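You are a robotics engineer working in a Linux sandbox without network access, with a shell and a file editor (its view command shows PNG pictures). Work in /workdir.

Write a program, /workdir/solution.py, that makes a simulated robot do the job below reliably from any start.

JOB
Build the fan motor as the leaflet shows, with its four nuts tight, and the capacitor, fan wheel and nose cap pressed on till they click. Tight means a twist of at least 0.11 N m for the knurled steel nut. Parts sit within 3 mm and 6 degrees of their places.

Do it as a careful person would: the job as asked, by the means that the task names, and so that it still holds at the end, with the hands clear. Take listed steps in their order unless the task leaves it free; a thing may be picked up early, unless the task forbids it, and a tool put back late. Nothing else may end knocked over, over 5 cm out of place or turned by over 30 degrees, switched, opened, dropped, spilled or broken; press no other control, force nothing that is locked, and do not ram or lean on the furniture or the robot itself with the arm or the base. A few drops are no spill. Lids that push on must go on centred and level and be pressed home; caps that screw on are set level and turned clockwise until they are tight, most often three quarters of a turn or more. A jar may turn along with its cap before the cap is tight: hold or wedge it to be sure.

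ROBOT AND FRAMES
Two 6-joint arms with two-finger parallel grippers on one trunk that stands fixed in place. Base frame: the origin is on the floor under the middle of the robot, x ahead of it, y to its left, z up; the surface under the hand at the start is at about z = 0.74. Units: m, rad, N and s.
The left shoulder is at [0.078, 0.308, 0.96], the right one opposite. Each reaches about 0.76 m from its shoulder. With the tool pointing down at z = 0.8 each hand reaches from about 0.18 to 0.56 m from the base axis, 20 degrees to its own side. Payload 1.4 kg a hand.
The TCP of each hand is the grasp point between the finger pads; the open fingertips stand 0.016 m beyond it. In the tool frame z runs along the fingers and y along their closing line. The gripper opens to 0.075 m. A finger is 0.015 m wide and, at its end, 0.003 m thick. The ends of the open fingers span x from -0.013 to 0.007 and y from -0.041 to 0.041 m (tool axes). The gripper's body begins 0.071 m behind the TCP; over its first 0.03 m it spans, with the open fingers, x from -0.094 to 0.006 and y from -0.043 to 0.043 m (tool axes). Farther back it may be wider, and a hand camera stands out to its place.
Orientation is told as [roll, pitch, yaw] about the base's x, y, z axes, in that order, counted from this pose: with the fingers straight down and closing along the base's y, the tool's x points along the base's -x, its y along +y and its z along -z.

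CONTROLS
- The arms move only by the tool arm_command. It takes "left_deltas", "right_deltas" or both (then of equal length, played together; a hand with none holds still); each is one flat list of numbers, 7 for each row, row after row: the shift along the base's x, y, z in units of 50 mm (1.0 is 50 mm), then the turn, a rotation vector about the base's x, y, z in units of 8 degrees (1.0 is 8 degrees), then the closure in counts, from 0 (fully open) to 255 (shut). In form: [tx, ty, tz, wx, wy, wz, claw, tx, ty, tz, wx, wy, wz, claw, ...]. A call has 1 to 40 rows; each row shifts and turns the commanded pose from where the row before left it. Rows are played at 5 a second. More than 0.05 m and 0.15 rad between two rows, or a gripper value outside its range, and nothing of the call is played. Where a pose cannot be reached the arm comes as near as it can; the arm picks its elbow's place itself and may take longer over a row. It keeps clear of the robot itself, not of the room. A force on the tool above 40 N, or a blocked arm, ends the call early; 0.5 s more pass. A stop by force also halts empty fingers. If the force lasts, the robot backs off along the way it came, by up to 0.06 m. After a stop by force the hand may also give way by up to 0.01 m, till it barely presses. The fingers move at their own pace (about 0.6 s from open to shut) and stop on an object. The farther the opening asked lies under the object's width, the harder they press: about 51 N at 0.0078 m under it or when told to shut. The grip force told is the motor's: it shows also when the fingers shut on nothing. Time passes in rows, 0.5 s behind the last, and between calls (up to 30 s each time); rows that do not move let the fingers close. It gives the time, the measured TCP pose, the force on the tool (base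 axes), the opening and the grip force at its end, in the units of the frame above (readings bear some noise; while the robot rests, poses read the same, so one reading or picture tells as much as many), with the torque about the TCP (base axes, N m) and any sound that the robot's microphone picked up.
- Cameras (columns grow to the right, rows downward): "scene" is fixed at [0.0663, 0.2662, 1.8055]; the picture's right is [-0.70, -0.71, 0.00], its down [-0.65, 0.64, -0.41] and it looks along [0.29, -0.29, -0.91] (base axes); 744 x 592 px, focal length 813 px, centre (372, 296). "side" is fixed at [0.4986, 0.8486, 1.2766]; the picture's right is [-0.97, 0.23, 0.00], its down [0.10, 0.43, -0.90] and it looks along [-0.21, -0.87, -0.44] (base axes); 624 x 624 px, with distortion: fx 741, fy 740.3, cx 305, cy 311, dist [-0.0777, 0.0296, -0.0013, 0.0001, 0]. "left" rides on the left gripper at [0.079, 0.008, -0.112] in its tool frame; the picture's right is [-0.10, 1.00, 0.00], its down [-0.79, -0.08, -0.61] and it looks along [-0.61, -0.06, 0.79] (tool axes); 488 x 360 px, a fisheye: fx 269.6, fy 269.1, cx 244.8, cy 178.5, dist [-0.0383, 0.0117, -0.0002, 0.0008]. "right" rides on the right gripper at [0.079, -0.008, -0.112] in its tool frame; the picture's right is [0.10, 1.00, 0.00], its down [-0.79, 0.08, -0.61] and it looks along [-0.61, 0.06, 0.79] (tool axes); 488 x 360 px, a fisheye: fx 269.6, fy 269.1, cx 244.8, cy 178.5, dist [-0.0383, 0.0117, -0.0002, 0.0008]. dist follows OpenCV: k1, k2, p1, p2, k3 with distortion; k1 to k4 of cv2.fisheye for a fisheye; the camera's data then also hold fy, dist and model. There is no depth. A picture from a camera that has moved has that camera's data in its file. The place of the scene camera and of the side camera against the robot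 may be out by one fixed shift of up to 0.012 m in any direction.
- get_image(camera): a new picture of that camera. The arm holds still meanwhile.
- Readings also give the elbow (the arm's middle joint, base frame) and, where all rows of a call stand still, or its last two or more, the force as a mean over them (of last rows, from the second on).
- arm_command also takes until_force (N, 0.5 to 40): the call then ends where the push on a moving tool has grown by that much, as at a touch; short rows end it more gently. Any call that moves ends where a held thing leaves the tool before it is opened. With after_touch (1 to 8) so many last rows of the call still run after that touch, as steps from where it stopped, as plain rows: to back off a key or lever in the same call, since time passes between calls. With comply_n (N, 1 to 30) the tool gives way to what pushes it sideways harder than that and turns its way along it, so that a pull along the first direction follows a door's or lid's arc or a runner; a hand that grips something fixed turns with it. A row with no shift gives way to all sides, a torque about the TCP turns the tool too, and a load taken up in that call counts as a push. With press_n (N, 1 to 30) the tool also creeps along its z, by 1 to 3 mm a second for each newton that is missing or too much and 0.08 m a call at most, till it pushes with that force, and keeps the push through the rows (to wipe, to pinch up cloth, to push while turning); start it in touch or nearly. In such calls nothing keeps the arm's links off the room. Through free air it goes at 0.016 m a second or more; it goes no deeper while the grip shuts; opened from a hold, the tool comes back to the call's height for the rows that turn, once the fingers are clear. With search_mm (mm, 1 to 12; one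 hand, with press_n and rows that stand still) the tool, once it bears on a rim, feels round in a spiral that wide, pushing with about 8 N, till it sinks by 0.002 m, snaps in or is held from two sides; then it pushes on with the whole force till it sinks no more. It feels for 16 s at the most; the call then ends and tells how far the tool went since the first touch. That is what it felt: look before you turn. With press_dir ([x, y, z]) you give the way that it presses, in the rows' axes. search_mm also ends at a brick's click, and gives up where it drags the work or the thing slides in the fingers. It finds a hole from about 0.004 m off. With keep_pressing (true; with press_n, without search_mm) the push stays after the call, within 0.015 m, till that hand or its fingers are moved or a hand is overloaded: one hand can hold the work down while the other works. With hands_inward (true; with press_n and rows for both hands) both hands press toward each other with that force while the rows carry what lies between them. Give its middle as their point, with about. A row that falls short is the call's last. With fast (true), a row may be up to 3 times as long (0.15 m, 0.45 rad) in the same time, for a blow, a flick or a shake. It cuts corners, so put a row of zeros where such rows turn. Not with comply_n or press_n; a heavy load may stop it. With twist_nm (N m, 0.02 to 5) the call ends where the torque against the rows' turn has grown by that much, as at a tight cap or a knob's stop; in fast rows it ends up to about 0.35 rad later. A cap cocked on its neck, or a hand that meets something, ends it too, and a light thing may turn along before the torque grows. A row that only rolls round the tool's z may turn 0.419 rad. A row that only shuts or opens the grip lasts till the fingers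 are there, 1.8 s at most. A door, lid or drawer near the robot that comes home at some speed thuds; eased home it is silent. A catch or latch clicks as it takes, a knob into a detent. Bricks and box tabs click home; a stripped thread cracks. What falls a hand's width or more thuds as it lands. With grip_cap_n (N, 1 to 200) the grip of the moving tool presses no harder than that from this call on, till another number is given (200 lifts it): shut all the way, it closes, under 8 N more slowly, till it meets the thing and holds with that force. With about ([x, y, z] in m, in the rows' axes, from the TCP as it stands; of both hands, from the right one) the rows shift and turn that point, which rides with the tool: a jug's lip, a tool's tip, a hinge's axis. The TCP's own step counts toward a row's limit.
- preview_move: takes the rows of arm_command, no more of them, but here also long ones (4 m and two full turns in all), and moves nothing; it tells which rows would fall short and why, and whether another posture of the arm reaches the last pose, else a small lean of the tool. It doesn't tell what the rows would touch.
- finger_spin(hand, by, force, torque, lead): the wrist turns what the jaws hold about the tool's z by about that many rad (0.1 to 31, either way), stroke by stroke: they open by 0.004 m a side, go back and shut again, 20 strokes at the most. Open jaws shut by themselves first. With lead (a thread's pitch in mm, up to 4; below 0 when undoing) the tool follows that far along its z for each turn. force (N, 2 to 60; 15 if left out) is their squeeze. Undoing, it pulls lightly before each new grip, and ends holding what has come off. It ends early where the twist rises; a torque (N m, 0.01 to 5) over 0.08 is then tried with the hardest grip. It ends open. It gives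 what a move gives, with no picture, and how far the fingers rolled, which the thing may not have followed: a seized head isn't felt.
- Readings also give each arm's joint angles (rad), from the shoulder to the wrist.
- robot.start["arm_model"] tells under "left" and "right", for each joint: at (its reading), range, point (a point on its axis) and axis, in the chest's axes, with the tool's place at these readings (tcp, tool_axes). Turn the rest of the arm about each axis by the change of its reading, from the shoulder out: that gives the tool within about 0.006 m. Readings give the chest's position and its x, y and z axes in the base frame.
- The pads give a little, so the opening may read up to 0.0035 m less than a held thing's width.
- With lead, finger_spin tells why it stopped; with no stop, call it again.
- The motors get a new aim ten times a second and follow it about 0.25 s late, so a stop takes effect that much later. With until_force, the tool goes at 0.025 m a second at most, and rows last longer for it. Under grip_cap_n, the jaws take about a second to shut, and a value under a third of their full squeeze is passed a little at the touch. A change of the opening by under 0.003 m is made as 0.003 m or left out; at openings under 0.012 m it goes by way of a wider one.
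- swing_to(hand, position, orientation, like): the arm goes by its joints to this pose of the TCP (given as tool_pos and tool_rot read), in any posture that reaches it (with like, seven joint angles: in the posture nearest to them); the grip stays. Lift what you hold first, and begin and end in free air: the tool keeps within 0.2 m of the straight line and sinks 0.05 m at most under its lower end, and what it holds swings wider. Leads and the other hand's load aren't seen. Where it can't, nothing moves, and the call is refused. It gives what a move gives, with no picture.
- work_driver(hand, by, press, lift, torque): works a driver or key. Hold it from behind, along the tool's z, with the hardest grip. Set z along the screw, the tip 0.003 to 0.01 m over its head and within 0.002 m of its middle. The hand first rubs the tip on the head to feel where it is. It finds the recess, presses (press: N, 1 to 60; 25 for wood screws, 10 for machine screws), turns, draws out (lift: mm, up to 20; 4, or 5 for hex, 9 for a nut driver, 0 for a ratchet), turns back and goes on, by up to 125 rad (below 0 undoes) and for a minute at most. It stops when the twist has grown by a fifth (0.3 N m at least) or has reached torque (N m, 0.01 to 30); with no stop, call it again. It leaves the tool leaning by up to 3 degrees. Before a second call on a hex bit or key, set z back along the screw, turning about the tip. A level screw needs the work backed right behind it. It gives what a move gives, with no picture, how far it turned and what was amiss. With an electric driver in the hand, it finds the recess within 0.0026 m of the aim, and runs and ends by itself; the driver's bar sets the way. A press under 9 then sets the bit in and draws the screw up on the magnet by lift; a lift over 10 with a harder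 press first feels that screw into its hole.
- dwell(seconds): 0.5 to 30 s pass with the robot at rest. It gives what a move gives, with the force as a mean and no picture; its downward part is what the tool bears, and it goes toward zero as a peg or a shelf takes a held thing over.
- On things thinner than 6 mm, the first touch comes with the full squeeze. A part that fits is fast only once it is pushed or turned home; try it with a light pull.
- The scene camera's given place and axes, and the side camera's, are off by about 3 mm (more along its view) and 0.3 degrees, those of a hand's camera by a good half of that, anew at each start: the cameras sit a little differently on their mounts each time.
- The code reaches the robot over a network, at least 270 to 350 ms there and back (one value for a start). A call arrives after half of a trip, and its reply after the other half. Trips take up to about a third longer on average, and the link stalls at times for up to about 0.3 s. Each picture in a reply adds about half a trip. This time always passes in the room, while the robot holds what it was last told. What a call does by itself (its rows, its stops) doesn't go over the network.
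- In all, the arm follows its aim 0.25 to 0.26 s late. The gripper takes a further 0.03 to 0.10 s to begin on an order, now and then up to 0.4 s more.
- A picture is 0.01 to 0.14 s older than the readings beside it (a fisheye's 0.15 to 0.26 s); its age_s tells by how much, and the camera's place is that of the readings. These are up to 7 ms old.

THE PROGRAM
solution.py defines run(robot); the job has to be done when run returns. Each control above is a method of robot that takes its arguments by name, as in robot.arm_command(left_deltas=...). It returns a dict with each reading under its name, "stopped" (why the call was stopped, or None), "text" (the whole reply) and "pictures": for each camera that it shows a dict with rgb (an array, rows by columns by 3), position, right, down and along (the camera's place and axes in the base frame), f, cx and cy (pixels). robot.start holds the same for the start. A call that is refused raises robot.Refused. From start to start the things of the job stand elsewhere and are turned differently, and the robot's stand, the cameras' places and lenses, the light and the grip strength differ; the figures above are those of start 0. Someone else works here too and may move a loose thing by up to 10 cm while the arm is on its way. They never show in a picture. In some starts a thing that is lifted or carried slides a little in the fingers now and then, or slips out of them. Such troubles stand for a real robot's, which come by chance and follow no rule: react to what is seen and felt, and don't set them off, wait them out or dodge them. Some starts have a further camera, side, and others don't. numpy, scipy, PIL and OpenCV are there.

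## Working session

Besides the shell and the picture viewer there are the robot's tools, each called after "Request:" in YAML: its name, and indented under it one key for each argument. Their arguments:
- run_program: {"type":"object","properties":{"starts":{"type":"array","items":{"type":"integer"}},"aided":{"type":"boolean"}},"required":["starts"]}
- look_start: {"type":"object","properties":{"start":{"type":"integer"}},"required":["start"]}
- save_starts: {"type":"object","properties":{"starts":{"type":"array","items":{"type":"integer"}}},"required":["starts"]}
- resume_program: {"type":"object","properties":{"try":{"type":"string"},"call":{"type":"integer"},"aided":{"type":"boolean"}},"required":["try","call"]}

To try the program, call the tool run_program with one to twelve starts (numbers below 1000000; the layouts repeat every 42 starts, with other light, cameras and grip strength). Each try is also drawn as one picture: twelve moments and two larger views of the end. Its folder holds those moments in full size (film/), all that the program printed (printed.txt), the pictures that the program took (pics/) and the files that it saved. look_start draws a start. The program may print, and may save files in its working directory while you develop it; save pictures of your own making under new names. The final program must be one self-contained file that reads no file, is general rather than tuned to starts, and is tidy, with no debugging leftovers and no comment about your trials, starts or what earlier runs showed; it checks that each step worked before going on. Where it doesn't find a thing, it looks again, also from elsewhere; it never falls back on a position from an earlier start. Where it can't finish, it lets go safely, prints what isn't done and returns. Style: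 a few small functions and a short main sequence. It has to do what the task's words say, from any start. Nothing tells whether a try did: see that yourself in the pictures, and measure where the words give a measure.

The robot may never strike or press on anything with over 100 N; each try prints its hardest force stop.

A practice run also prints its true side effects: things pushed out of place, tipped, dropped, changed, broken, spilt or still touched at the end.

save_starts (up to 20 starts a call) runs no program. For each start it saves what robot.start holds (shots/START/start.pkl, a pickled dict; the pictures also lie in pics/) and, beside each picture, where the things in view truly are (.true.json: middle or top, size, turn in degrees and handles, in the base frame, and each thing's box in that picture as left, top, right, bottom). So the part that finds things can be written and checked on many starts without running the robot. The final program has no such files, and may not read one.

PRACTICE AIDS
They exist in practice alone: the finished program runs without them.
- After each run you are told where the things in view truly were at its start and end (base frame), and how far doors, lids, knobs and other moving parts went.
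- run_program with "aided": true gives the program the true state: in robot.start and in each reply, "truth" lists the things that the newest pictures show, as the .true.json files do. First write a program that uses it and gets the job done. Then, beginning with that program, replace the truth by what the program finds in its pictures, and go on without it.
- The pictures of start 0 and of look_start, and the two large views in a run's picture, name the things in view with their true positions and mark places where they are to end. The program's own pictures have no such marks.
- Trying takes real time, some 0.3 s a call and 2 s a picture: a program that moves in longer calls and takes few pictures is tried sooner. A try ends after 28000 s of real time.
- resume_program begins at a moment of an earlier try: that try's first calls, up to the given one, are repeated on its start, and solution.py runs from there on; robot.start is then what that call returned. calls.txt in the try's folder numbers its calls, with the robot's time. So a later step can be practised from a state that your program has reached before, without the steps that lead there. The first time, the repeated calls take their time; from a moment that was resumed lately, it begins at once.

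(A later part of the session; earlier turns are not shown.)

```bash
cd /workdir && cat src/a_head.py src/b_shape.py src/c_vision.py
```

```text
"""Builds the fan motor of the leaflet with two arms, guided by their hand cameras.

All places are in the bench frame: its origin lies on the mat under the motor's shaft, x points
away from the robot, y to its left, z up. Sizes of parts are written in mm, all else is in m and rad.
"""
import functools
import itertools
from collections import namedtuple
from contextlib import suppress

import cv2
import numpy as np
from scipy.spatial import ConvexHull
from scipy.spatial.distance import cdist
from scipy.spatial.transform import Rotation

MM, DEG = 1e-3, np.pi / 180
X, Y, Z = np.eye(3)
RANDOM = np.random.default_rng(0)


class Trouble(Exception):
    """A step did not work."""


# ---------------------------------------------------------------- poses

def frame(shift=(0, 0, 0), turn=(0, 0, 0)):
    """The 4 x 4 pose with this shift and this rotation vector."""
    pose = np.eye(4)
    pose[:3, :3], pose[:3, 3] = cv2.Rodrigues(np.array(turn, float))[0], shift
    return pose


inv = np.linalg.inv


def carry(pose, points):
    return np.asarray(points) @ pose[:3, :3].T + pose[:3, 3]


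def rotvec(pose):
    return Rotation.from_matrix(pose[:3, :3]).as_rotvec()


def twist(step, centre):
    """The motion that turns by step[3:] about a centre and shifts by step[:3]."""
    return frame(centre + step[:3], step[3:]) @ frame(-centre)


def raised(poses, height):
    return frame(Z * height) @ poses


def gap_between(goal, pose):
    """The shift and the turn that take pose to goal."""
    return np.r_[goal[:3, 3] - pose[:3, 3], rotvec(goal @ inv(pose))]


def skew(v):
    return np.cross(np.eye(3), v)


def unit(v):
    return v / (np.linalg.norm(v, axis=-1, keepdims=True) + 1e-12)


def size(v):
    return float(np.linalg.norm(v))


def spread(across, up, tilt, spin):
    """The covariance of a pose, from its doubts in mm and degrees."""
    return np.diag(np.square([across * MM, across * MM, up * MM, tilt * DEG, tilt * DEG, spin * DEG]))


# ---------------------------------------------------------------- shapes

PLAIN, UNSEEN = (0, 0, 0), None
DARK, LIGHT = (-0.33, -0.33, -0.33), (0.33, 0.33, 0.33)
WOOD, NOT_GREEN, RED, TEAL = (1, 0, -1), (1, -1, 0), (1, -0.5, -0.5), (-1, 0.5, 0.5)


class Solid:
    """A convex body with sample points along its edges.

    key is the way in which its colour differs from what surrounds it, so that only its outline is
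    sought; with PLAIN any edge counts, with UNSEEN none.
    """

    def __init__(self, corners, key):
        self.corners, self.key = np.array(corners, float) * MM, key
        hull = ConvexHull(self.corners)
        self.planes = hull.equations[np.unique(hull.equations.round(5), axis=0, return_index=True)[1]]
        self.centre = self.corners.mean(0)
        self.radius = np.linalg.norm(self.corners - self.centre, axis=1).max()
        rows = []
        for face, (corner, others) in enumerate(zip(hull.simplices, hull.neighbors)):
            for k, other in enumerate(others):
                normals = hull.equations[[face, other], :3]
                if face < other and normals[0] @ normals[1] < 0.9999:
                    a, b = self.corners[np.delete(corner, k)]
                    count = int(np.ceil(size(b - a) / (1.5 * MM if size(b - a) < 0.2 else 4 * MM)))
                    along = (np.arange(count)[:, None] + 0.5) / count
                    rows.append(np.c_[a + along * (b - a), np.tile(np.r_[(b - a) / count, normals.ravel()], (count, 1))])
        self.edges = np.vstack(rows).reshape(-1, 4, 3)  # point, step along the edge, normals of both faces
        self.volume, self.bulky = hull.volume, hull.volume / hull.area > 0.1 * MM
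        cell = (4 if self.radius < 0.06 else 10) * MM
        spaced = np.unique((self.edges[:, 0] / cell).round(), axis=0, return_index=True)[1]
        self.points = np.vstack([self.edges[spaced, 0], self.corners[:8]])

    def hides(self, pose, eye, rays):
        """Which of these rays from the eye end behind or in this body."""
        normals = self.planes[:, :3] @ pose[:3, :3].T
        slope = normals @ rays.T + 1e-12
        meet = -(normals @ (eye - pose[:3, 3]) + self.planes[:, 3] + 0.03 * MM)[:, None] / slope
        return np.where(slope < 0, meet, 0).max(0, initial=0) < np.where(slope > 0, meet, 1).min(0, initial=1)


def box(xs, ys, zs, key):
    return Solid(list(itertools.product(xs, ys, zs)), key)


def lathe(profile, key, at=(0, 0)):
    """A round body about an upright axis, from its (radius, height) pairs."""
    angles = np.arange(28) * 2 * np.pi / 28
    return Solid([(at[0] + r * np.cos(a), at[1] + r * np.sin(a), z) for r, z in profile for a in angles], key)


def rod(radius, low, high, key, at=(0, 0)):
    return lathe([(radius, low), (radius, high)], key, at)


def disc(radius, height, key, at=(0, 0)):
    """The mouth of a hole."""
    return rod(radius, height - 0.02, height + 0.02, key, at)


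def moved(motion, bodies):
    return [(solids, motion @ pose) for solids, pose in bodies]


def hidden(bodies, eye, points):
    """Which points are hidden by the bodies, each a list of solids with its pose."""
    out, rays = np.zeros(len(points), bool), points - eye
    placed = [(solid, pose) for solids, pose in bodies for solid in solids]
    if not placed:
        return out
    centres = np.vstack([carry(pose, [solid.centre for solid in solids]) for solids, pose in bodies]) - eye
    along, squares = centres @ rays.T, (rays * rays).sum(1)
    reach = np.clip(along / squares, 0, 1)
    near = reach * (2 * along - reach * squares) > ((centres ** 2).sum(1) - [s.radius ** 2 for s, _ in placed])[:, None]
    for k in np.flatnonzero(near.any(1)):
        solid, pose = placed[k]
        out[near[k]] |= solid.hides(pose, eye, rays[near[k]])
    return out


# ---------------------------------------------------------------- pictures

class View:
    """A hand camera's picture, with the camera's pose and the bodies that ride along with it."""

    def __init__(self, picture, pose, riders):
        self.lens, self.pose, self.riders = picture, pose, riders
        self.rgb = cv2.GaussianBlur(picture["rgb"].astype(np.float32), (0, 0), 0.6)
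        if riders:
            self.balance()

    @property
    def eye(self):
        return self.pose[:3, 3]

    @property
    def hand(self):
        return moved(self.pose, self.riders)

    def balance(self):
        """Scales the colours so that the mat is a grey of 150."""
        points = np.mgrid[-0.18:0.1:0.01, -0.39:0.37:0.01, 0:1].reshape(3, -1).T
        points = points[self.shows(points)]
        points = points[~hidden(self.hand, self.eye, points)]
        if len(points) > 20:
            self.rgb *= (150 / (np.median(self.colours(self.project(points)), axis=0) + 1)).astype(np.float32)

    def project(self, points):
        own, lens = (points - self.eye) @ self.pose[:3, :3], self.lens
        off = np.hypot(own[..., 0], own[..., 1]) + 1e-12
        angle = np.minimum(np.arctan2(off, own[..., 2]), 1.5)
        bent = angle * np.polyval(np.r_[lens["dist"][::-1], 1], angle ** 2)
        return own[..., :2] * (bent / off)[..., None] * [lens["f"], lens["fy"]] + [lens["cx"], lens["cy"]]

    def rays(self, pixels):
        lens = self.lens
        flat = (np.asarray(pixels, float) - [lens["cx"], lens["cy"]]) / [lens["f"], lens["fy"]]
        bent = angle = np.linalg.norm(flat, axis=-1, keepdims=True)
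        for _ in range(5):
            angle = bent / np.polyval(np.r_[lens["dist"][::-1], 1], angle ** 2)
        return np.concatenate([unit(flat) * np.sin(angle), np.cos(angle)], -1) @ self.pose[:3, :3].T

    def shows(self, points):
        middle = np.array(self.rgb.shape[1::-1]) / 2
        off = self.project(points) - middle
        return (np.abs(off) < middle - 4).all(-1) & (np.linalg.norm(off, axis=-1) < 1.09 * middle[0])

    def colours(self, pixels):
        grid = pixels.astype(np.float32).reshape(len(pixels), -1, 2)
        found = cv2.remap(self.rgb, grid, None, cv2.INTER_LINEAR, borderMode=cv2.BORDER_REPLICATE)
        return found.reshape(*pixels.shape[:-1], 3)

    def outline(self, bodies, others):
        """Points some 3 pixels apart on the visible edges of the bodies, with their normals and keys."""
        placed = [(s, pose) for solids, pose in bodies for s in solids if s.key is not UNSEEN]
        edges = np.vstack([s.edges @ pose[:3, :3].T + np.outer((1, 0, 0, 0), pose[:3, 3]) for s, pose in placed])
        keys = np.vstack([np.tile(s.key, (len(s.edges), 1)) for s, _ in placed])
        points = edges[:, 0]
        facing = np.einsum("nkj,nj->nk", edges[:, 2:], self.eye - points) > 0
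        crease = facing.all(1) & ((edges[:, 2] * edges[:, 3]).sum(1) < 0.6) & ~keys.any(1)
        keep = np.flatnonzero(((facing[:, 0] != facing[:, 1]) | crease) & self.shows(points))
        along = self.project(points[keep] + edges[keep, 1]) - self.project(points[keep])
        spaced = np.diff(np.cumsum(np.linalg.norm(along, axis=1)) // 3, prepend=0) > 0
        keep, along = keep[spaced], along[spaced]
        seen = ~hidden(bodies + others + self.hand, self.eye, points[keep])
        keep, normals = keep[seen], unit(along[seen]) @ [[0, 1], [-1, 0]]
        outward = self.project(points[keep] + MM * (edges[keep, 2] + edges[keep, 3])) - self.project(points[keep])
        return points[keep], normals * np.where((normals * outward).sum(1) < 0, -1, 1)[:, None], keys[keep]

    def edges_near(self, points, normals, keys, reach):
        """The strongest colour steps along each normal: their offsets in pixels and their weights."""
        steps = np.arange(-reach - 1.5, reach + 1.6, 0.5)
        lines = self.project(points)[:, None] + steps[:, None] * normals[:, None]
        sideways = (normals @ [[0, 1], [-1, 0]])[:, None]
        colour = sum(self.colours(lines + k * sideways) for k in (-1.2, 0, 1.2)) / 3
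        change = colour[:, :-4] - colour[:, 4:]
        light = change.mean(2, keepdims=True)
        plain = np.sqrt(light[..., 0] ** 2 + 4 * ((change - light) ** 2).sum(2))
        strength = np.where(keys.any(1)[:, None], np.einsum("nsj,nj->ns", change, keys), plain)
        left, mid, right = strength[:, :-2], strength[:, 1:-1], strength[:, 2:]
        weight = np.where((mid >= left) & (mid > right) & (mid > 0), mid ** 2 / (mid ** 2 + 15 ** 2), 0)
        offset = steps[3:-3] + np.clip(0.25 * (left - right) / np.minimum(left - 2 * mid + right, -1e-6), -0.25, 0.25)
        best = np.argsort(-weight, axis=1)[:, :4]
        return np.take_along_axis(offset, best, 1), np.take_along_axis(weight, best, 1)


def best_step(slopes, offsets, weights, start, tries):
    """The step, in units of its doubt, that puts most outline points on edges; with its information."""
    steps = start + RANDOM.normal(size=(tries, 6)) * (np.arange(tries) > 0)[:, None]
    offsets = offsets + (slopes @ start)[:, None]
    widest = np.clip(0.5 * np.median(np.linalg.norm(slopes, axis=1)), 1.0, 5.0) if tries > 1 else 1.0
    trust = min(0.4, 4 / np.sqrt(len(slopes)))
    squares = (slopes[:, :, None] * slopes[:, None]).reshape(-1, 36)
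    for k, width in enumerate(np.r_[np.geomspace(widest, 0.7, 7), 0.6, 0.6, 0.6]):
        miss = (offsets - (steps @ slopes.T)[..., None]).astype(np.float32)
        match = weights * np.exp(-0.5 * (miss / np.float32(width)) ** 2)
        total = match.sum(2) + 0.3
        score = trust * np.log(total / 0.3).sum(1) - 0.5 * (steps ** 2).sum(1)
        keep = np.argsort(-score)[:32 - 3 * k]
        steps, miss, match, total = steps[keep], miss[keep], match[keep], total[keep]
        info = ((1 - 0.3 / total) @ squares).reshape(-1, 6, 6) * trust / width ** 2
        pull = ((match * miss).sum(2) / total) @ slopes * trust / width ** 2 - steps
        steps = steps + np.linalg.solve(info + np.eye(6), pull[..., None])[..., 0]
    return steps[0], info[0], total[0] - 0.3


class Fit:
    """The motion that lays some bodies on their edges in the views; doubt is its covariance about a centre.

    quality is the share of their visible outline that lies on edges, count the number of outline
    points, info the inverse covariance that the pictures alone give.
    """

    def __init__(self, views, bodies, doubt, centre, others=(), tries=300):
        self.motion, self.step, self.info, self.quality, self.count = np.eye(4), np.zeros(6), np.zeros((6, 6)), 0.0, 0
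        root = np.linalg.cholesky(doubt)
        for first in (True, False, False):
            rows = [self.measure(view, view.outline(moved(self.motion, bodies), list(others)), centre, root, first)
                    for view in views]
            if not any(rows):
                return
            slopes, offsets, weights = (np.vstack(column) for column in zip(*filter(None, rows)))
            step, info, match = best_step(slopes, offsets, weights, inv(root) @ self.step, tries if first else 1)
            self.step, self.info = root @ step, inv(root).T @ info @ inv(root)
            self.motion = twist(self.step, centre)
            self.quality, self.count = float(np.minimum(match, 1).mean()), len(match)

    @property
    def evidence(self):
        """How many more outline points lie on edges than would by chance."""
        return (self.quality - 0.2) * self.count

    def measure(self, view, outline, centre, root, wide):
        points, normals, keys = outline
        if len(points) < 4:
            return None
        pixels = view.project(points)
        slope = np.stack([((view.project(points + 1e-5 * a) - pixels) * normals).sum(1) / 1e-5 for a in np.eye(3)], 1)
        slopes = np.c_[slope, np.cross(points - centre - self.step[:3], slope)] @ root
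        reach = np.clip(2.5 * np.percentile(np.linalg.norm(slopes, axis=1), 80) + 2, 3, 45) if wide else 3
        return (slopes, *view.edges_near(points, normals, keys, round(reach)))
```

```bash
cd /workdir && cat src/d_parts.py src/e_chain.py src/e_find.py
```

```text
# ---------------------------------------------------------------- the bench, the hand and the parts

def slab(xs, zs, ys, key):
    """A body with a four-cornered side view."""
    return Solid([(x, y, z) for x, z in zip(xs, zs) for y in ys], key)


def finger(side, sweep=0):
    """A finger's solids, thickened by the way it opens."""
    stations = [(16, 1.9, -5.5), (5, 4, -15), (-10, 6.5, -24.5), (-25, 12.4, -33.6), (-40, 18.7, -60), (-51, 23.1, -94),
                (-71, 24, -94)]
    return [Solid([(x, y, z) for z, thick, front in pair for x in (7, front) for y in (0, side * (thick + sweep))],
                  DARK if pair[1][0] > -45 else UNSEEN) for pair in zip(stations, stations[1:])]


def blade(angle):
    corners = [(r, side * half, z) for r, half in ((11, 8.4), (74.3, 30.9)) for side in (-1, 1) for z in (-0.6, 0.6)]
    return Solid(carry(frame((0, 0, 8), Z * angle) @ frame(turn=X * 12.5 * DEG), corners), TEAL)


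STUDS = [(21, -30), (-21, 30), (21, 30), (-21, -30)]
MAT = (-194.5, 114.2), (-408, 389)
TABLE = -0.011
BENCH = [
    box(*MAT, (-11, -1), NOT_GREEN), box((-230, 400), (-900, 430), (-40, -11), UNSEEN),
    slab((135.7, 136.7, 280.3, 281.3), (-11, -11, 254, 254), (-222.7, 202.9), LIGHT),
    box((150, 350), (215, 420), (-11, 110), UNSEEN), box((150, 350), (-520, -235), (-11, 110), UNSEEN),
    box((-61.5, -18.5), (-165.5, -144.5), (0, 7.2), DARK),
    rod(13.9, 0, 14.2, WOOD, (-60, 250)), rod(11, 0, 8, WOOD, (-10, 140)), rod(12, 0, 5, WOOD, (10, -315)),
    *[rod(2, 0, 6, WOOD, (-150, y)) for y in (144, 195.7, 247.3, 299)],
    *[box((s * 42, s * 50.3), ys, (0, 6.6), WOOD) for s in (-1, 1) for ys in ((-84, -65.5), (31.5, 50))],
    *[box((s * 21.7, s * 40.3), ys, (0, 6.6), WOOD) for s in (-1, 1) for ys in ((-94.1, -85.8), (51.8, 60.1))],
]
BASE = [
    box((-41, 41), (-85, 51), (0, 9), PLAIN), box((-40.5, -27.5), (-20, 20), (9, 9.1), LIGHT),
    rod(13, 9, 17, PLAIN), disc(9, 17, PLAIN),
    box((-21.4, 21.4), (-78.4, -57.6), (9, 25), PLAIN), box((-18.8, 18.8), (-75.8, -60.2), (24.98, 25.02), DARK),
    *[lathe([(5.9, 9), (5.2, 35.8)], PLAIN, at) for at in STUDS], *[rod(2.12, 35.8, 82, PLAIN, at) for at in STUDS],
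]
TRUNK = [box((-82, 163), (-433, 433), (794, 857), UNSEEN), rod(45, 857, 1800, UNSEEN),  # in the robot's frame
         *[rod(55, 857, 1020, UNSEEN, (65, y)) for y in (-300, 300)]]
FINGERS = {side: finger(side) for side in (-1, 1)}
PALM = [box((-94, 8), (-48, 48), (-104, -66), UNSEEN), rod(34, -200, -104, UNSEEN, (-44, 0))]
CAMERA = [box((70, 102), (-24, 24), (-139, -105), UNSEEN), box((-10, 70), (-12, 12), (-134, -118), UNSEEN)]
MOUNTS = {"left": frame((0.0790, 0.0078, -0.1119), (-0.4963, -0.5475, 1.6016)),
          "right": frame((0.0790, -0.0077, -0.1134), (-0.5333, -0.4839, 1.4154))}
ROUND = 24


def hand(opening):
    """The gripper's bodies in the tool frame."""
    return [(FINGERS[side], frame(Y * side * opening / 2)) for side in (-1, 1)] + [(PALM, np.eye(4))]


class Kind:
    """A sort of part, modelled upright with its origin under its middle.

    tint: its colour where the mat's is a grey of 150. grips: width, height and closing axis (None if
    round) of each place to hold it by. seats: where such parts belong in the motor. depth: their way
    down from the first touch. drop: how far above its seat one is let go. clicks: whether it is pressed
    home from there. turns: how many turns about its axis look alike. tilts: how it can rest.
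    stands: whether it can be set down upright.
    """

    def __init__(self, name, solids, tint, grips, seats, depth, drop=0, clicks=False, turns=ROUND, tilts=(0, 90), stands=True):
        self.name, self.solids, self.tint, self.turns, self.tilts = name, solids, tint, turns, tilts
        self.clicks, self.stands = clicks, stands
        self.grips = [(width * MM, height * MM, axis) for width, height, axis in grips]
        self.seats, self.depth, self.drop = [frame(np.array(seat) * MM) for seat in seats], depth * MM, drop * MM
        self.corners = np.vstack([solid.corners for solid in solids])
        self.radius, self.height = np.linalg.norm(self.corners[:, :2], axis=1).max(), self.corners[:, 2].max()
        self.middle = max(solids, key=lambda solid: solid.volume).centre


BUSH = Kind("bronze bush", [lathe([(7.7, 0), (7.7, 15), (7.1, 16)], WOOD), disc(4.5, 16, DARK)], (125, 88, 40),
            [(15.5, 14, None)], [(0, 0, 10)], 7, 2)
FELT = Kind("felt ring", [rod(15.4, 0, 5.5, PLAIN), disc(8.8, 5.5, DARK)], (175, 168, 125),
            [(28, 4, None)], [(0, 0, 18)], 8, 3, tilts=(0,))
CAPACITOR = Kind("capacitor", [box((-18, 18), (-7.1, 7.1), (7, 33), DARK)]
                 + [box((x - 3.1, x + 3.1), (-0.4, 0.4), (0, 7), PLAIN) for x in (-10, 10)], (42, 42, 46),
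                 [(36, 25, X), (14.2, 27, Y)], [(0, -68, 12)], 13, 1, clicks=True, turns=2, tilts=(90,), stands=False)
CORE = Kind("core", [box((-28.9, 28.9), (-37.9, 37.9), (9, 27), PLAIN), rod(27, 27, 36, WOOD), rod(27, 0, 9, WOOD),
                     disc(18.9, 36, PLAIN)] + [disc(2.9, 27, DARK, at) for at in STUDS], (130, 65, 28),
            [(58, 20, X), (54, 34, None)], [(0, 0, 27)], 46, 1, turns=2, tilts=(0,))
ROTOR = Kind("rotor", [rod(3.9, 0, 92, PLAIN), rod(2.9, 92, 123.5, PLAIN), rod(6.4, 14, 23, PLAIN), rod(16.55, 27, 40.7, PLAIN),
                       lathe([(14.5, 23), (16.5, 25.5), (16.5, 42.2), (14.5, 44.7)], PLAIN)], None,
             [(7.8, 84, None), (33, 34, None)], [(0, 0, 12)], 51, 1, stands=False)
SLEEVE = Kind("sleeve", [rod(5.9, 0, 17.7, DARK), disc(2.6, 17.7, DARK)], (34, 34, 37),
              [(11.8, 14, None)], [(*at, 54) for at in STUDS], 28, 2)
COLLAR = Kind("red collar", [rod(7.1, 0, 13, RED), disc(4.3, 13, DARK)], (125, 40, 38),
              [(14.2, 9, None)], [(0, 0, 56)], 79.5, 5)
PLATE = Kind("bearing plate", [box((-29, 29), (-38, 38), (0, 3.3), PLAIN), rod(10.7, 3.3, 15.6, PLAIN), disc(7.2, 15.6, WOOD),
                               disc(4.4, 15.65, DARK)] + [disc(2.85, 3.3, DARK, at) for at in STUDS], None,
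             [(21.4, 11.5, None)], [(0, 0, 72)], 63.5, 1, turns=2, tilts=(0,))
NUT = Kind("nut", [rod(7.6, 2.4, 13.7, PLAIN), rod(5.5, 0, 2.4, PLAIN), disc(2.4, 13.7, DARK), disc(2.4, 0, DARK)], None,
           [(15, 8, None)], [(*at, 76) for at in STUDS], 6, tilts=(0, 90, 180))
FAN = Kind("fan wheel", [rod(15.6, 0, 26, TEAL), disc(2.9, 26, DARK)] + [blade((k * 120 - 90) * DEG) for k in range(3)],
           (61, 151, 166), [(31, 20, None)], [(0, 0, 103)], 32.5, 1, clicks=True, turns=3, tilts=(0,))
NOSE = Kind("nose cap", [lathe([(11.8, 0), (11.8, 8), (10.9, 13), (8.6, 17.3), (5, 20.3), (1, 21.5)], PLAIN),
                         disc(2.9, 0, DARK)], None, [(23, 8, None)], [(0, 0, 129)], 6.5, 1, clicks=True, tilts=(0, 90, 180))
STEPS = [BUSH, CAPACITOR, FELT, CORE, ROTOR, COLLAR, SLEEVE, PLATE, NUT, FAN, NOSE]


class Part:
    """One part and where it is. seat is its place in the motor once it is there, home where it was taken from."""

    def __init__(self, kind, pose, quality=0.0, evidence=-np.inf):
        self.kind, self.pose, self.quality, self.evidence = kind, pose, quality, evidence
        self.seat, self.home, self.twists = None, None, []

    @property
    def body(self):
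        return self.kind.solids, self.pose

    @property
    def middle(self):
        return carry(self.pose, self.kind.middle)


class Obstacles:
    """Bodies gathered so that their distance from others is quickly found."""

    def __init__(self, bodies):
        placed = [(solid, pose) for solids, pose in bodies for solid in solids if solid.bulky]
        self.planes = [solid.planes @ inv(pose) for solid, pose in placed]
        self.centres = np.array([carry(pose, solid.centre) for solid, pose in placed])
        self.radii = np.array([solid.radius for solid, _ in placed])
        self.points = np.vstack([carry(pose, solid.points) for solid, pose in placed])

    def gaps(self, points):
        near = cdist(self.centres, points) < self.radii[:, None] + 0.02
        return [(points[near[k]] @ self.planes[k][:, :3].T + self.planes[k][:, 3]).max(1).min()
                for k in np.flatnonzero(near.any(1))]

    def gaps_to(self, other, pose):
        """The gaps, up to 2 cm, between these solids and the other ones, were those at this pose."""
        return np.minimum([0.02] + self.gaps(carry(pose, other.points)) + other.gaps(carry(inv(pose), self.points)), 0.02)


@functools.lru_cache(32)
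def swept_hand(least, most):
    """The room that the hand takes as it opens from one width to another."""
    fingers = [(finger(side, (most - least) / 2 / MM), frame(Y * side * least / 2)) for side in (-1, 1)]
    return Obstacles(fingers + [(PALM + CAMERA, np.eye(4))])


# ---------------------------------------------------------------- an arm's joints

LINKS = [frame(shift) for shift in ((0, 0, 0), (0.02, 0, 0), (0, 0, 0.264), (0.245, 0, 0.06), (0.074, 0, 0), (0, 0, 0))]
AXES = np.array([Z, Y, Y, Y, Z, X])
FLANGE = frame((0.1663, 0, -0.044), Y * np.pi / 2)
LIMITS = np.array([(-2.0, 2.0), (-1.5, 2.0), (-1.15, 1.46), (-1.52, 1.52), (-1.5, 1.5), (-2.04, 2.04)])
FULL_REACH, EASY_REACH = 0.512, 0.503  # from the shoulder to the wrist
MASSES = np.array([0, 0, 1.2, 0.75, 0.55, 0.35, 0.6])  # lumped at the joints and in the hand, kg


def chain(angles):
    """The poses of the six joints and of the tool, seen from the shoulder."""
    poses = [np.eye(4)]
    for link, axis, angle in zip(LINKS, AXES, angles):
        poses.append(poses[-1] @ link @ frame(turn=axis * angle))
    return np.array(poses[1:] + [poses[-1] @ FLANGE])


def angles_for(tools, reach=1.0):
    """The joint angles that give these tool poses; where the arm would stretch past a reach, drawn in level."""
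    wrists = tools @ inv(FLANGE)
    yaw = np.arctan2(wrists[..., 1, 3], wrists[..., 0, 3])
    cos, sin = np.cos(yaw)[..., None], np.sin(yaw)[..., None]
    x, y, z = cos * wrists[..., 0, :] + sin * wrists[..., 1, :], cos * wrists[..., 1, :] - sin * wrists[..., 0, :], wrists[..., 2, :]
    pitch, swing = np.arctan2(-z[..., 0], x[..., 0]), np.arcsin(np.clip(y[..., 0], -1, 1))
    out, up = x[..., 3] - 0.02 - 0.074 * np.cos(pitch), z[..., 3] + 0.074 * np.sin(pitch)
    out = np.minimum(out, np.sqrt(np.maximum(reach ** 2 - up ** 2, 0)))
    upper, lower = size(LINKS[2][:3, 3]), size(LINKS[3][:3, 3])
    bend = np.arccos(np.clip((out ** 2 + up ** 2 - upper ** 2 - lower ** 2) / (2 * upper * lower), -1, 1))
    shoulder = np.arctan2(out, up) - np.arctan2(lower * np.sin(bend), upper + lower * np.cos(bend))
    elbow = bend - np.arctan2(0.245, 0.06)
    return np.stack([yaw, shoulder, elbow, pitch - shoulder - elbow, swing, np.arctan2(-y[..., 2], y[..., 1])], -1)


def leeway(angles):
    """How far the joints stay from their limits."""
    return np.minimum(angles - LIMITS[:, 0], LIMITS[:, 1] - angles).min(-1)


def weight_torques(angles):
    poses = chain(angles)
    places = np.vstack([poses[:6, :3, 3], carry(poses[6], (-0.04, 0, -0.09))])
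    return np.array([np.cross(MASSES[k:] @ (places[k:] - places[k]), -9.81 * Z) @ poses[k, :3, :3] @ AXES[k]
                     for k in range(6)])


# ---------------------------------------------------------------- finding parts

GRID = np.moveaxis(np.mgrid[-0.24:0.13:0.002, -0.52:0.42:0.002, 0:1][..., 0], 0, -1)
SURE = 0.45  # the quality of a fit from which a part counts as found
TWO_ENDED = CAPACITOR, NUT  # parts whose ends look much alike
STANDS = {FELT: frame((-0.01, 0.14, 0.008)), PLATE: frame((0.06, -0.17, 0.01)), CAPACITOR: frame((-0.04, -0.155, 0.002))}


def floor_at(points):
    """The height of the mat, or of the table beside it."""
    low, high = np.array(MAT).T * MM
    return np.where(((points[..., :2] > low) & (points[..., :2] < high)).all(-1), 0, TABLE)


def likeness(colours, tint):
    """How close colours are to a tint; without one, their brightness."""
    ratio = np.log((colours + 15) / (np.array(tint or (150, 150, 150), np.float32) + 15))
    light = ratio.mean(-1)
    return np.exp(-(light / 0.5) ** 2 - ((ratio - light[..., None]) ** 2).sum(-1) / 0.25 ** 2) if tint else light


def bare(view, known):
    """The pixels of a view that show the mat or the table and none of the known bodies."""
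    height, width = view.rgb.shape[:2]
    rays = view.rays(np.moveaxis(np.mgrid[1.5:height:4, 1.5:width:4][::-1], 0, -1))
    ends, below = (view.eye + rays * (view.eye[2] - z) / np.maximum(-rays[..., 2:], 0.1) for z in (0, TABLE))
    free = ((below > GRID[0, 0]) & (below < GRID[-1, -1]))[..., :2].all(-1) & (rays[..., 2] < -0.1)
    free[free] = ~hidden(view.hand + known, view.eye, ends[free])
    return cv2.erode(cv2.resize(free.astype(np.float32), (width, height)), np.ones((5, 5)))


def standing_out(values, seen, width, tinted):
    """Where a map has a patch of this width: one of a tint, else one with edges all round."""
    def mean(of, scale=1):
        return cv2.GaussianBlur(seen * of, (0, 0), scale * width) / (cv2.GaussianBlur(seen, (0, 0), scale * width) + 0.05)

    if tinted:
        return mean(values) - 0.7 * mean(values, 2.5)
    dx, dy = np.gradient(values)
    xx, yy, xy = mean(dx * dx), mean(dy * dy), mean(dx * dy)
    return np.sqrt(np.abs(xx + yy - np.hypot(xx - yy, 2 * xy)))


def spots(views, kind, tilt, known):
    """The places where a patch of this kind's size and colour stands out, best first."""
    points = GRID + Z * (floor_at(GRID)[..., None] + carry(resting(kind, 0 * Z, tilt, 0), kind.middle))
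    width, maps = 0.6 * kind.radius / 0.002, []
    for view in views:
        pixels = view.project(points).astype(np.float32)
        seen = cv2.erode(view.shows(points) * np.floor(cv2.remap(bare(view, known), pixels, None, cv2.INTER_NEAREST)), None)
        weight = cv2.GaussianBlur(seen, (0, 0), width) ** 2 / np.linalg.norm(points - view.eye, axis=-1) ** 4
        maps.append((weight * standing_out(likeness(view.colours(pixels), kind.tint), seen, width, kind.tint), weight))
    total, weight = np.sum(maps, axis=0)
    score = total / (weight + 10)
    peaks = (score == cv2.dilate(score, np.ones((2 * round(width) + 1,) * 2))) & (score > 0)
    return points[peaks][np.argsort(-score[peaks])]


def resting(kind, spot, tilt, yaw):
    """The pose of a part that touches the floor at a spot, tilted and turned by so many degrees."""
    pose = frame(turn=Z * yaw * DEG) @ frame(turn=X * tilt * DEG) @ frame(-kind.middle)
    return frame(spot - Z * carry(pose, kind.corners)[:, 2].min()) @ pose


def tipped(kind, pose):
    """The pose into which a lying part sinks; beyond the mat's edge it tips over onto the table."""
    middle, points = carry(pose, kind.middle), np.vstack([solid.edges[:, 0] for solid in kind.solids])
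    outward = unit(np.r_[middle[:2] - np.clip(middle[:2], *np.array(MAT).T * MM), 0])
    poses = [twist(np.r_[0, 0, 0, angle * np.cross(Z, outward)], middle) @ pose for angle in np.arange(0, 45, 2) * DEG]
    lifts = [(floor_at(at) - at[:, 2]).max() for at in (carry(pose, points) for pose in poses)]
    return raised(poses[np.argmin(lifts)], min(lifts))


def rests(kind, spot, lying):
    """The poses in which a part may stand or lie at a spot, each with its doubt."""
    long = lying and kind is ROTOR
    reach = 8 if long else 2.5 + 0.1 * kind.radius / MM
    floors = set(floor_at(spot + 0.4 * kind.radius * np.array([X, -X, Y, -Y])))
    turns, step = (1, 15 if long else 45) if lying else (kind.turns, 30)
    spin = min(step / 1.5, 20) if turns < ROUND else 0.1
    for tilt, floor in itertools.product(kind.tilts, floors):
        for yaw in np.arange(0, 359 / turns, step) if lying == bool(tilt % 180) else []:
            pose = resting(kind, np.array([*spot[:2], floor]), tilt, yaw)
            if kind is CAPACITOR and floor < 0:
                yield tipped(kind, pose), spread(reach, 2, 6, spin)
            elif kind in (FELT, PLATE, FAN):  # these may lie on their stands, or half on them
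                yield from ((pose, spread(reach, 4, lean, spin)) for lean in (3, 12))
            else:
                yield pose, spread(reach, 0.5, 0.5, spin)


def match(views, kind, guesses, known):
    """A part of this kind in the pose that fits best, from these guesses."""
    best = Part(kind, None)
    for pose, doubt in guesses:
        middle = carry(pose, kind.middle)
        near = [v for v in views if v.shows(middle) and not hidden(v.hand, v.eye, middle[None])[0]]
        fit = Fit(sorted(near, key=lambda v: size(v.eye - middle))[:4], [(kind.solids, pose)], doubt, middle, known, 100)
        part = Part(kind, fit.motion @ pose, fit.quality * fit.count / (fit.count + 10), fit.evidence)
        best = max(best, part, key=lambda p: p.quality)
    return best


def turn_round(views, part, doubt, known, margin):
    """Takes a part to lie end for end, if that has more evidence by a margin; tells whether it does."""
    kind = part.kind
    twin = part.pose @ twist(np.r_[0, 0, 0, np.pi, 0, 0], kind.middle)
    twin = raised(twin, carry(part.pose, kind.corners)[:, 2].min() - carry(twin, kind.corners)[:, 2].min())
    own, other = (match(views, kind, [(pose, doubt)], known) for pose in (part.pose, twin))
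    log('  ends',kind.name,'%.2f %.1f | %.2f %.1f'%(own.quality,own.evidence,other.quality,other.evidence))
    if turned := other.evidence > own.evidence + margin and other.quality > 0.3:
        part.pose = other.pose
    return turned


def identify(views, kind, spot, known):
    """The part of this kind that fits best at a spot."""
    found = [match(views, kind, rests(kind, spot, False), known)]
    if found[0].quality < SURE + 0.05:
        found.append(match(views, kind, rests(kind, spot, True), known))
    best = max(found, key=lambda part: part.quality)
    if 0.2 < best.quality < SURE + 0.05 and size((best.middle - spot)[:2]) > 2 * MM:
        found += [match(views, kind, rests(kind, best.middle, lying), known) for lying in (False, True)]
    return max(found, key=lambda part: part.quality)


def seek(views, kind, count, known, hard):
    """Up to so many parts of a kind that the views show beside the known bodies; with hard, faint ones too."""
    found, places = [], list(spots(views, kind, kind.tilts[hard % len(kind.tilts)], known)[:count + (7 if hard else 3)])
    if kind in STANDS:
        part = match(views, kind, [(STANDS[kind], spread(2, 1, 2, 5))], known)
        if part.quality > (0.33 if hard else 0.4) and size((part.pose - STANDS[kind])[:2, 3]) < 3 * MM:
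            return [part]
        places.append(STANDS[kind][:3, 3])
    for spot in places:
        if sum(p.quality > SURE for p in found) < count and all(size((spot - p.middle)[:2]) > 2 * kind.radius for p in found):
            part = identify(views, kind, spot, known)
            if part.quality > (0.3 if hard else SURE):
                found.append(part)
                if kind in TWO_ENDED:
                    turn_round(views, part, spread(1, 0.3, 1, 1), known, 0)
    return sorted(found, key=lambda part: -part.quality)[:count]


def seek_all(views, wanted, known):
    """The parts of the wanted kinds: first those that are plain to see, then the rest."""
    found = []
    for hard, kind in itertools.product((False, True), (PLATE, FELT, FAN, CORE, BUSH, COLLAR, CAPACITOR, SLEEVE, NUT, ROTOR, NOSE)):
        if count := wanted.count(kind) - sum(part.kind is kind for part in found):
            found += seek(views, kind, count, known + [part.body for part in found], hard)
    return found
```

```bash
cd /workdir && cat src/f_arm.py src/g_cell.py
```

```text
# ---------------------------------------------------------------- an arm that learns its own errors

DOWN = np.diag([-1.0, 1.0, -1.0, 1.0])
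WIDEST = 0.0752
AT_EASE = angles_for(frame(0.24 * X) @ DOWN)
ERRORS = np.array([
    (0.025, 0.025, 0.006, 0.015, 0.015, 0.02),  # the robot's stand against the bench
    (0.015, 0.015, 0.02, 0.045, 0.045, 0.035),  # the joints' zeros
    (1e-5, 0.001, 0.001, 0.008, 0.02, 1e-5),  # their give under the arm's weight, per N m
    (0.001, 0.001, 0.001, 0.003, 0.003, 0.003),  # the hand against the last joint
    (0.0025, 0.001, 0.0012, 0.002, 0.002, 0.002),  # play, which changes as the joints move
]).ravel()
PLAY = np.array([0.006, 0.05, 0.05, 0.08, 0.08, 0.08])  # the travel over which it changes


class Arm:
    """One arm. Readings and aims are in the robot's frame, tool poses in the bench frame."""

    def __init__(self, robot, side):
        self.robot, self.side, self.mount = robot, side, MOUNTS[side]
        self.shoulder = frame((0.06, 0.3 if side == "left" else -0.3, 0.96))
        self.stand, self.base, self.errors, self.doubt = np.eye(4), np.eye(4), np.zeros(30), np.diag(ERRORS ** 2)
        self.claw, self.part, self.hold, self.angles, self.clicked = 0, None, None, None, False
        self.read(robot.start)
        self.aim, self.lead = self.reading, np.zeros(6)
        fingers = Fit([View(robot.start["pictures"][side], self.mount, [])], hand(self.opening), spread(1.5, 1.5, 0.2, 0.2),
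                      self.mount[:3, 3])
        self.mount = inv(fingers.motion) @ self.mount

    def read(self, reply):
        self.reading = frame(reply[self.side + "_tool_pos"])
        self.reading[:3, :3] = Rotation.from_euler("xyz", reply[self.side + "_tool_rot"]).as_matrix() @ DOWN[:3, :3]
        self.opening, self.reply = reply[self.side + "_finger_gap"], reply
        self.listen(reply)
        angles = angles_for(inv(self.shoulder) @ self.reading)
        if self.angles is not None:
            self.forget(np.maximum(np.abs(angles - self.angles) - 0.001, 0) / PLAY)
        self.angles = angles

    def listen(self, reply):
        self.clicked |= any(sound in str(reply.get("heard")) for sound in ("snap", "click"))

    def forget(self, share):
        """Makes the play in the joints uncertain again."""
        keep = np.r_[np.ones(24), np.exp(-share * np.ones(6))]
        self.errors = self.errors * keep
        self.doubt = self.doubt * np.outer(keep, keep) + np.diag((1 - keep ** 2) * ERRORS ** 2)

    def tool_at(self, angles, errors=None):
        """Where the tool truly is at these readings of the joints."""
        stand, zero, give, flange, play = (self.errors if errors is None else errors).reshape(5, 6)
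        bent = chain(angles + zero + play + give * weight_torques(angles))[6]
        return frame(stand[:3], stand[3:]) @ self.stand @ self.shoulder @ bent @ frame(flange[:3], flange[3:])

    def angles_to(self, tools, near=None, reach=1.0):
        """The readings of the joints at which the tool truly has these poses."""
        stand, zero, give, flange, play = self.errors.reshape(5, 6)
        bent = angles_for(inv(self.footing @ self.shoulder) @ tools @ inv(frame(flange[:3], flange[3:])), reach)
        return bent - zero - play - give * weight_torques(bent - zero if near is None else near)

    @property
    def footing(self):
        return frame(self.errors[:3], self.errors[3:6]) @ self.stand

    def adopt(self, errors, doubt):
        """Takes on new errors. The robot's frame follows, by way of the posture in which the readings are true."""
        self.errors, self.doubt = errors, doubt
        self.base = frame((self.tool_at(AT_EASE) - self.shoulder @ chain(AT_EASE)[6])[:3, 3])

    @property
    def tool(self):
        return self.tool_at(self.angles)

    def riders(self):
        """The bodies that move with the tool, in its frame."""
        return hand(self.opening) + [(CAMERA, np.eye(4))] + self.load()

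    def load(self):
        return [(self.part.kind.solids, self.hold)] if self.part else []

    def view(self, reply=None):
        reply = reply or self.robot.get_image(camera=self.side)
        self.listen(reply)
        return View(reply["pictures"][self.side], self.tool @ self.mount, moved(inv(self.mount), hand(self.opening)))

    def locate(self, view, bodies, others=(), tries=400):
        """Fits known bodies to the view; gives the fit and the errors of the arm that follow from it."""
        tool = self.tool
        slopes = np.array([gap_between(self.tool_at(self.angles, self.errors + 1e-5 * e), tool)
                           for e in np.eye(30)]).T * 1e5
        doubt = slopes @ self.doubt @ slopes.T
        wide = 2 * doubt + spread(0.5, 0.5, 0.15, 0.15)
        fit = Fit([view], bodies, wide, tool[:3, 3], others, tries)
        gain = self.doubt @ slopes.T @ inv(np.eye(6) + fit.info @ (doubt + spread(0.1, 0.1, 0.05, 0.05)))
        pull = (fit.info + inv(wide)) @ gap_between(inv(fit.motion) @ tool, tool)
        return fit, (self.errors + gain @ pull, self.doubt - gain @ fit.info @ slopes @ self.doubt)

    def play(self, aims):
        """Plays rows through these aims."""
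        rows = []
        for aim in aims:
            step = gap_between(aim, self.aim)
            count = int(max(size(step[:3]) / 0.049, size(step[3:]) / 0.149)) + 1
            rows += [[*step[:3] / 0.05 / count, *step[3:] / (8 * DEG) / count, self.claw]] * count
            self.aim = aim
        for first in range(0, len(rows), 40):
            deltas = [float(value) for row in rows[first:first + 40] for value in row]
            self.read(self.robot.arm_command(**{self.side + "_deltas": deltas}))
            if self.reply["stopped"]:
                break
        if stop := self.reply["stopped"] or size((self.aim - self.reading)[:3, 3]) > 0.04 and "fell short":
            self.aim = self.reading
            self.rest()
            raise Trouble("the %s arm %s" % (self.side, stop))

    def rest(self):
        """Sets the aim where the tool is, so that the arm no longer pushes."""
        aim, self.lead = self.reading, np.zeros(6)
        turn = Rotation.from_matrix(aim[:3, :3] @ DOWN[:3, :3]).as_euler("xyz")
        with suppress(self.robot.Refused):
            self.read(self.robot.swing_to(hand=self.side, position=aim[:3, 3].tolist(), orientation=turn.tolist(),
                                          like=list(self.reply[self.side + "_joint angles"])))
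            self.aim = aim

    def aim_for(self, angles):
        return self.shoulder @ chain(angles + self.lead)[6]

    def aims_through(self, stops, speed):
        """Aims along a path through these joint angles."""
        aims, last = [], angles_for(inv(self.shoulder) @ self.aim) - self.lead
        for stop in np.clip(np.reshape(stops, (-1, 6)), LIMITS[:, 0] + 0.01, LIMITS[:, 1] - 0.01):
            fine = [self.aim_for(last + (stop - last) * k / 8) for k in range(9)]
            steps = np.array([gap_between(b, a) for a, b in zip(fine, fine[1:])]).reshape(8, 2, 3)
            count = int(max(8 * (np.linalg.norm(steps, axis=2) / (speed / 5, 0.145)).max(), abs(stop - last)[2] / 0.09)) + 1
            aims += [self.aim_for(last + (stop - last) * (k + 1) / count) for k in range(count)]
            last = stop
        return aims

    def go(self, *goals, speed=0.07, opening=None):
        """Moves the tool along straight lines through some poses; with an opening, sets the fingers to it first."""
        stops, last = [], self.tool
        if opening is not None:
            self.claw = round(255 * float(np.clip(1 - opening / WIDEST, 0, 1)))
        for goal in goals:
            step = gap_between(goal, last)
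            count = int(size(step[:3]) / 0.025 + size(step[3:]) / 0.29) + 1
            stops += [self.angles_to(twist(step * (k + 1) / count, last[:3, 3]) @ last, reach=FULL_REACH) for k in range(count)]
            last = goal
        self.play([self.aim] * (opening is not None) + self.aims_through(stops, speed))

    def above(self, pose, height):
        """A tool pose so much higher; beside the robot's trunk also farther out."""
        return frame((0.6 * height * (pose[0, 3] < self.base[0, 3] + 0.185), 0, height)) @ pose

    def learn(self, goal, share):
        """Makes the aim lead the tool by a share of what it lacks to a pose."""
        self.lead = np.clip(self.lead + share * (self.angles_to(goal) - self.angles), -2.5 * DEG, 2.5 * DEG)

    def settle(self, goal, within, tries=3):
        """Comes down on a pose in free air, from above since the joints stick where they reverse. Tells whether it is near."""
        for _ in range(tries):
            self.go(raised(goal, 0.008), raised(goal, 0.008), goal, speed=0.025)
            miss = gap_between(goal, self.tool)
            self.learn(goal, 0.9 if size(miss[:3]) > 2 * MM else 0.5)
            if size(miss[:2]) < within and abs(miss[2]) < 1.5 * MM:
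                break
        log('   settle',six(miss)[:3],'lead',(self.lead/DEG).round(1))
        return size(miss[:3]) < 4 * MM

    def feel(self, name):
        return np.array(self.reply[self.side + "_" + name])


# ---------------------------------------------------------------- the work place

EXTREMES = np.array([(0.102, y, -0.105, 1) for y in (-0.024, 0.024)] + [(-0.094, 0, -0.051, 1)])


def hand_poses(point, headings, leans):
    """Tool poses at a point, for all these headings and forward leans of the fingers."""
    return np.array([frame(point, Z * heading) @ frame(turn=-Y * lean) @ DOWN for heading in headings for lean in leans])


def steps_to(length, longest):
    """Equal steps from above zero to a length."""
    return np.linspace(0, length, 2 + int(length / longest))[1:] if length > MM else []


def strain(arm, tools, lean=20 * DEG):
    """How awkward these tool poses are for the arm, given the best lean or None; infinite where it cannot take them."""
    angles = arm.angles_to(tools, near=arm.angles)
    room, tilt = leeway(angles), np.arccos(np.clip(-tools[..., 2, 2], -1, 1))
    cost = (np.maximum(0.3 - room, 0) / 0.15) ** 2 + angles ** 2 @ (0.3, 0, 0, 0, 0.5, 0.2)
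    cost += 0 if lean is None else ((tilt - lean) / (20 * DEG)) ** 2
    extremes = np.swapaxes(tools @ EXTREMES.T, -1, -2)
    return np.where((room > 0.04) & (extremes[..., 2] > floor_at(extremes)).all(-1), cost, np.inf)


class Cell:
    """The robot at its bench, with all that is known about the parts."""

    def __init__(self, robot):
        self.robot, self.arms = robot, [Arm(robot, side) for side in MOUNTS]
        self.parts, self.duds, self.motor, self.turns = [], [], np.eye(4), itertools.cycle((0, 0.9, -0.9))

    def built(self, but=None):
        seated = [p for p in self.parts if p.seat is not None and p is not but]
        return [(BASE, self.motor)] + [(p.kind.solids, self.motor @ p.seat) for p in seated]

    def loose(self):
        return [p for p in self.parts if p.seat is None and all(p is not arm.part for arm in self.arms)]

    def in_the_way(self):
        """The parts that may hide the bench or the motor."""
        return [p.body for p in self.loose()] + [body for arm in self.arms for body in moved(arm.tool, arm.load())]

    def bodies(self, but=None):
        return [(BENCH, np.eye(4))] + self.built(but) + [p.body for p in self.loose() if p is not but]

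    def room(self, arm, but=None):
        """All that stands still."""
        return self.bodies(but) + [(TRUNK, arm.base)]

    def other(self, arm):
        return self.arms[arm is self.arms[0]]

    def find_bench(self):
        """Finds the bench in front of the robot, in the first pictures."""
        for arm in self.arms:
            found = []
            for x, y in itertools.product(np.arange(0.30, 0.65, 0.08), np.arange(-0.25, 0.1, 0.08)):
                arm.stand = frame((-x, -y, -0.74 + TABLE))
                fit, state = arm.locate(arm.view(self.robot.start), self.bodies())
                found.append((fit.quality * min(fit.count, 300), arm.stand, state))
            _, arm.stand, state = max(found, key=lambda f: f[0])
            arm.adopt(*state)
            arm.rest()

    def look(self, arm):
        """Takes a picture and learns from it where the hand is."""
        other = self.other(arm)
        for _ in range(2):
            view = arm.view()
            if other.part:
                view.riders += moved(inv(view.pose) @ other.tool, hand(other.opening) + [(CAMERA, np.eye(4))])
            fit, state = arm.locate(view, [(BENCH, np.eye(4))] + self.built(), self.in_the_way())
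            if fit.quality > 0.24:
                arm.adopt(*state)
                view.pose = arm.tool @ arm.mount
                break
            arm.forget(1)
        return view

    def find_motor(self, view):
        """Follows the motor within the play of its jig."""
        fit = Fit([view], self.built(), spread(0.5, 0.01, 0.01, 0.3), self.motor[:3, 3], self.in_the_way(), 30)
        log('   motor q %.2f n %d'%(fit.quality,fit.count),six(fit.step),six(gap_between(self.motor,np.eye(4))))
        if fit.quality > 0.2:
            self.motor = fit.motion @ self.motor

    def travel(self, arm, goal):
        """Takes the hand to a pose, over all that is in the way."""
        if not self.other(arm).part:
            self.park(self.other(arm))
        self.cross(arm, goal)

    def around(self, arm):
        """All that a hand may run into."""
        other = self.other(arm)
        return Obstacles(self.room(arm) + moved(other.tool, other.riders()))

    def cross(self, arm, goal):
        start, world, riders = arm.tool, self.around(arm), Obstacles(arm.riders())
        ends = np.array([start, goal])
        end_gaps = np.array([world.gaps_to(riders, pose).min() for pose in ends])
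        level = max(start[2, 3], goal[2, 3])
        if size(goal[:2, 3] - start[:2, 3]) > 0.06:
            tallest = max([0.04] + [carry(p.pose, p.kind.corners)[:, 2].max() for p in self.loose()])
            level = max(level, tallest + 0.025 + start[2, 3] - carry(start, riders.points)[:, 2].min())
        ways = []
        for top in *(level + np.arange(0, 0.2, 0.03)), -1:
            up, down = ([arm.angles_to(arm.above(pose, h), reach=EASY_REACH) for h in steps_to(top - pose[2, 3], 0.04)] for pose in ends)
            stops = np.clip([*up, *down[::-1], arm.angles_to(goal, reach=FULL_REACH)], LIMITS[:, 0] + 0.02, LIMITS[:, 1] - 0.02)
            tools = np.array([arm.tool_at(q) for a, b in zip([arm.angles, *stops], stops)
                              for q in np.linspace(a, b, 2 + int(size(b - a) / 0.06))[1:]])
            gaps = np.array([world.gaps_to(riders, tool).min() for tool in tools])
            needs = np.minimum(0.018, (end_gaps - 2 * MM + 0.4 * cdist(tools[:, :2, 3], ends[:, :2, 3])).min(1))
            ways.append((gaps.min() > min(0, end_gaps[0] - MM), (gaps - needs).min(), stops))
            if ways[-1][0] and ways[-1][1] > 0:
                break
        free, margin, stops = max(ways, key=lambda way: way[:2])
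        log('   cross ends',np.round(end_gaps*1000,1),'margin %.1f top %.3f'%(margin*1000,top))
        if not free or end_gaps[1] < -MM:
            raise Trouble("there is no free way")
        aims = arm.aims_through(stops, 0.14 if margin > 0 else 0.07)
        arm.play(aims + aims[-1:])
        arm.lead += 0.8 * (stops[-1] - arm.angles)

    def open_clear(self, arm, opening):
        """Opens the fingers, after lifting them to where they have room."""
        if opening > arm.opening:
            world, fingers = self.around(arm), swept_hand(arm.opening, opening)
            height = next((h for h in np.arange(0, 0.15, 0.01) if world.gaps_to(fingers, arm.above(arm.tool, h)).min() > 0.006), 0)
            if height:
                arm.go(arm.above(arm.tool, height))
        arm.go(opening=opening)

    def park(self, arm):
        side = np.sign(arm.shoulder[1, 3])
        goal = arm.base @ hand_poses((0.27, side * 0.44, 1.0), [side * 0.5], [0.15])[0]
        if size(goal[:3, 3] - arm.tool[:3, 3]) > 0.03:
            self.cross(arm, goal)

    def look_at(self, point, turn):
        """A view down on a point from a safe height; with turn, from one side."""
        tools = hand_poses(point, np.arange(-12, 12) * 15 * DEG, np.arange(-25, 45, 5) * DEG)
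        sight = tools[:, :3, :3] @ (-0.31, 0, 0.95)
        eye = tools[:, :3, :3] @ (0.079, 0, -0.112)
        tools[:, :3, 3] += sight * (np.maximum(0.18 + eye[:, 2:], 0.1) - point[2]) / sight[:, 2:] - eye
        best = (np.inf, None, None)
        for arm in self.arms:
            world, riders = Obstacles(self.room(arm)), Obstacles(arm.riders())
            cost = strain(arm, tools, 0) + (arm.angles_to(tools, arm.angles)[:, 5] - turn) ** 2
            for k in np.argsort(cost):
                if cost[k] >= best[0]:
                    break
                screened = hidden([(TRUNK, arm.base)], (tools[k] @ arm.mount)[:3, 3], point[None] - 0.008 * X)[0]
                if not screened and world.gaps_to(riders, tools[k]).min() > 0.019:
                    best = (cost[k], arm, tools[k])
        if best[1] is None:
            raise Trouble("no hand can look there")
        self.travel(*best[1:])
        return self.look(best[1])

    def survey(self):
        """Looks over the whole bench, each time from another side, for all parts that are not in the motor."""
        rows = zip((0.32, 0.17, 0.02, -0.13, -0.28, -0.43), itertools.cycle([(-0.205, 0.01), (0.01, -0.205)]))
        turn = next(self.turns)
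        views = [self.look_at(np.array([x, y, 0]), turn) for y, xs in rows for x in xs]
        self.parts = [p for p in self.parts if p.seat is not None]
        wanted = [kind for kind in STEPS for _ in kind.seats[sum(p.kind is kind for p in self.parts):]]
        self.parts += seek_all(views, wanted, self.room(self.arms[0]) + self.duds)
        log_survey(self,views)

    def find_again(self, part):
        """Looks for a part round the place where it was last seen."""
        views = [self.look_at(part.middle * (1, 1, 0), turn) for turn in (-0.6, 0.6)]
        self.parts.remove(part)
        self.parts = seek_all(views, [part.kind], self.room(self.arms[0]) + self.duds) + self.parts
        log_found(self,views,part)

    def distrust(self, part):
        """Passes over the place of a part from now on, if it was only faintly seen there."""
        if part.quality < SURE:
            self.duds.append(part.body)

    def find(self, kind):
        """A loose part of this kind; one that a hand has been at is looked for anew."""
        for part in self.loose():
            if part.home is not None:
                self.find_again(part)
        for surveys in range(4):
            for part in self.loose():
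                if part.kind is kind:
                    return part
            if surveys > 1:
                self.duds = []
            self.survey()
        raise Trouble("no %s is to be seen" % kind.name)
```

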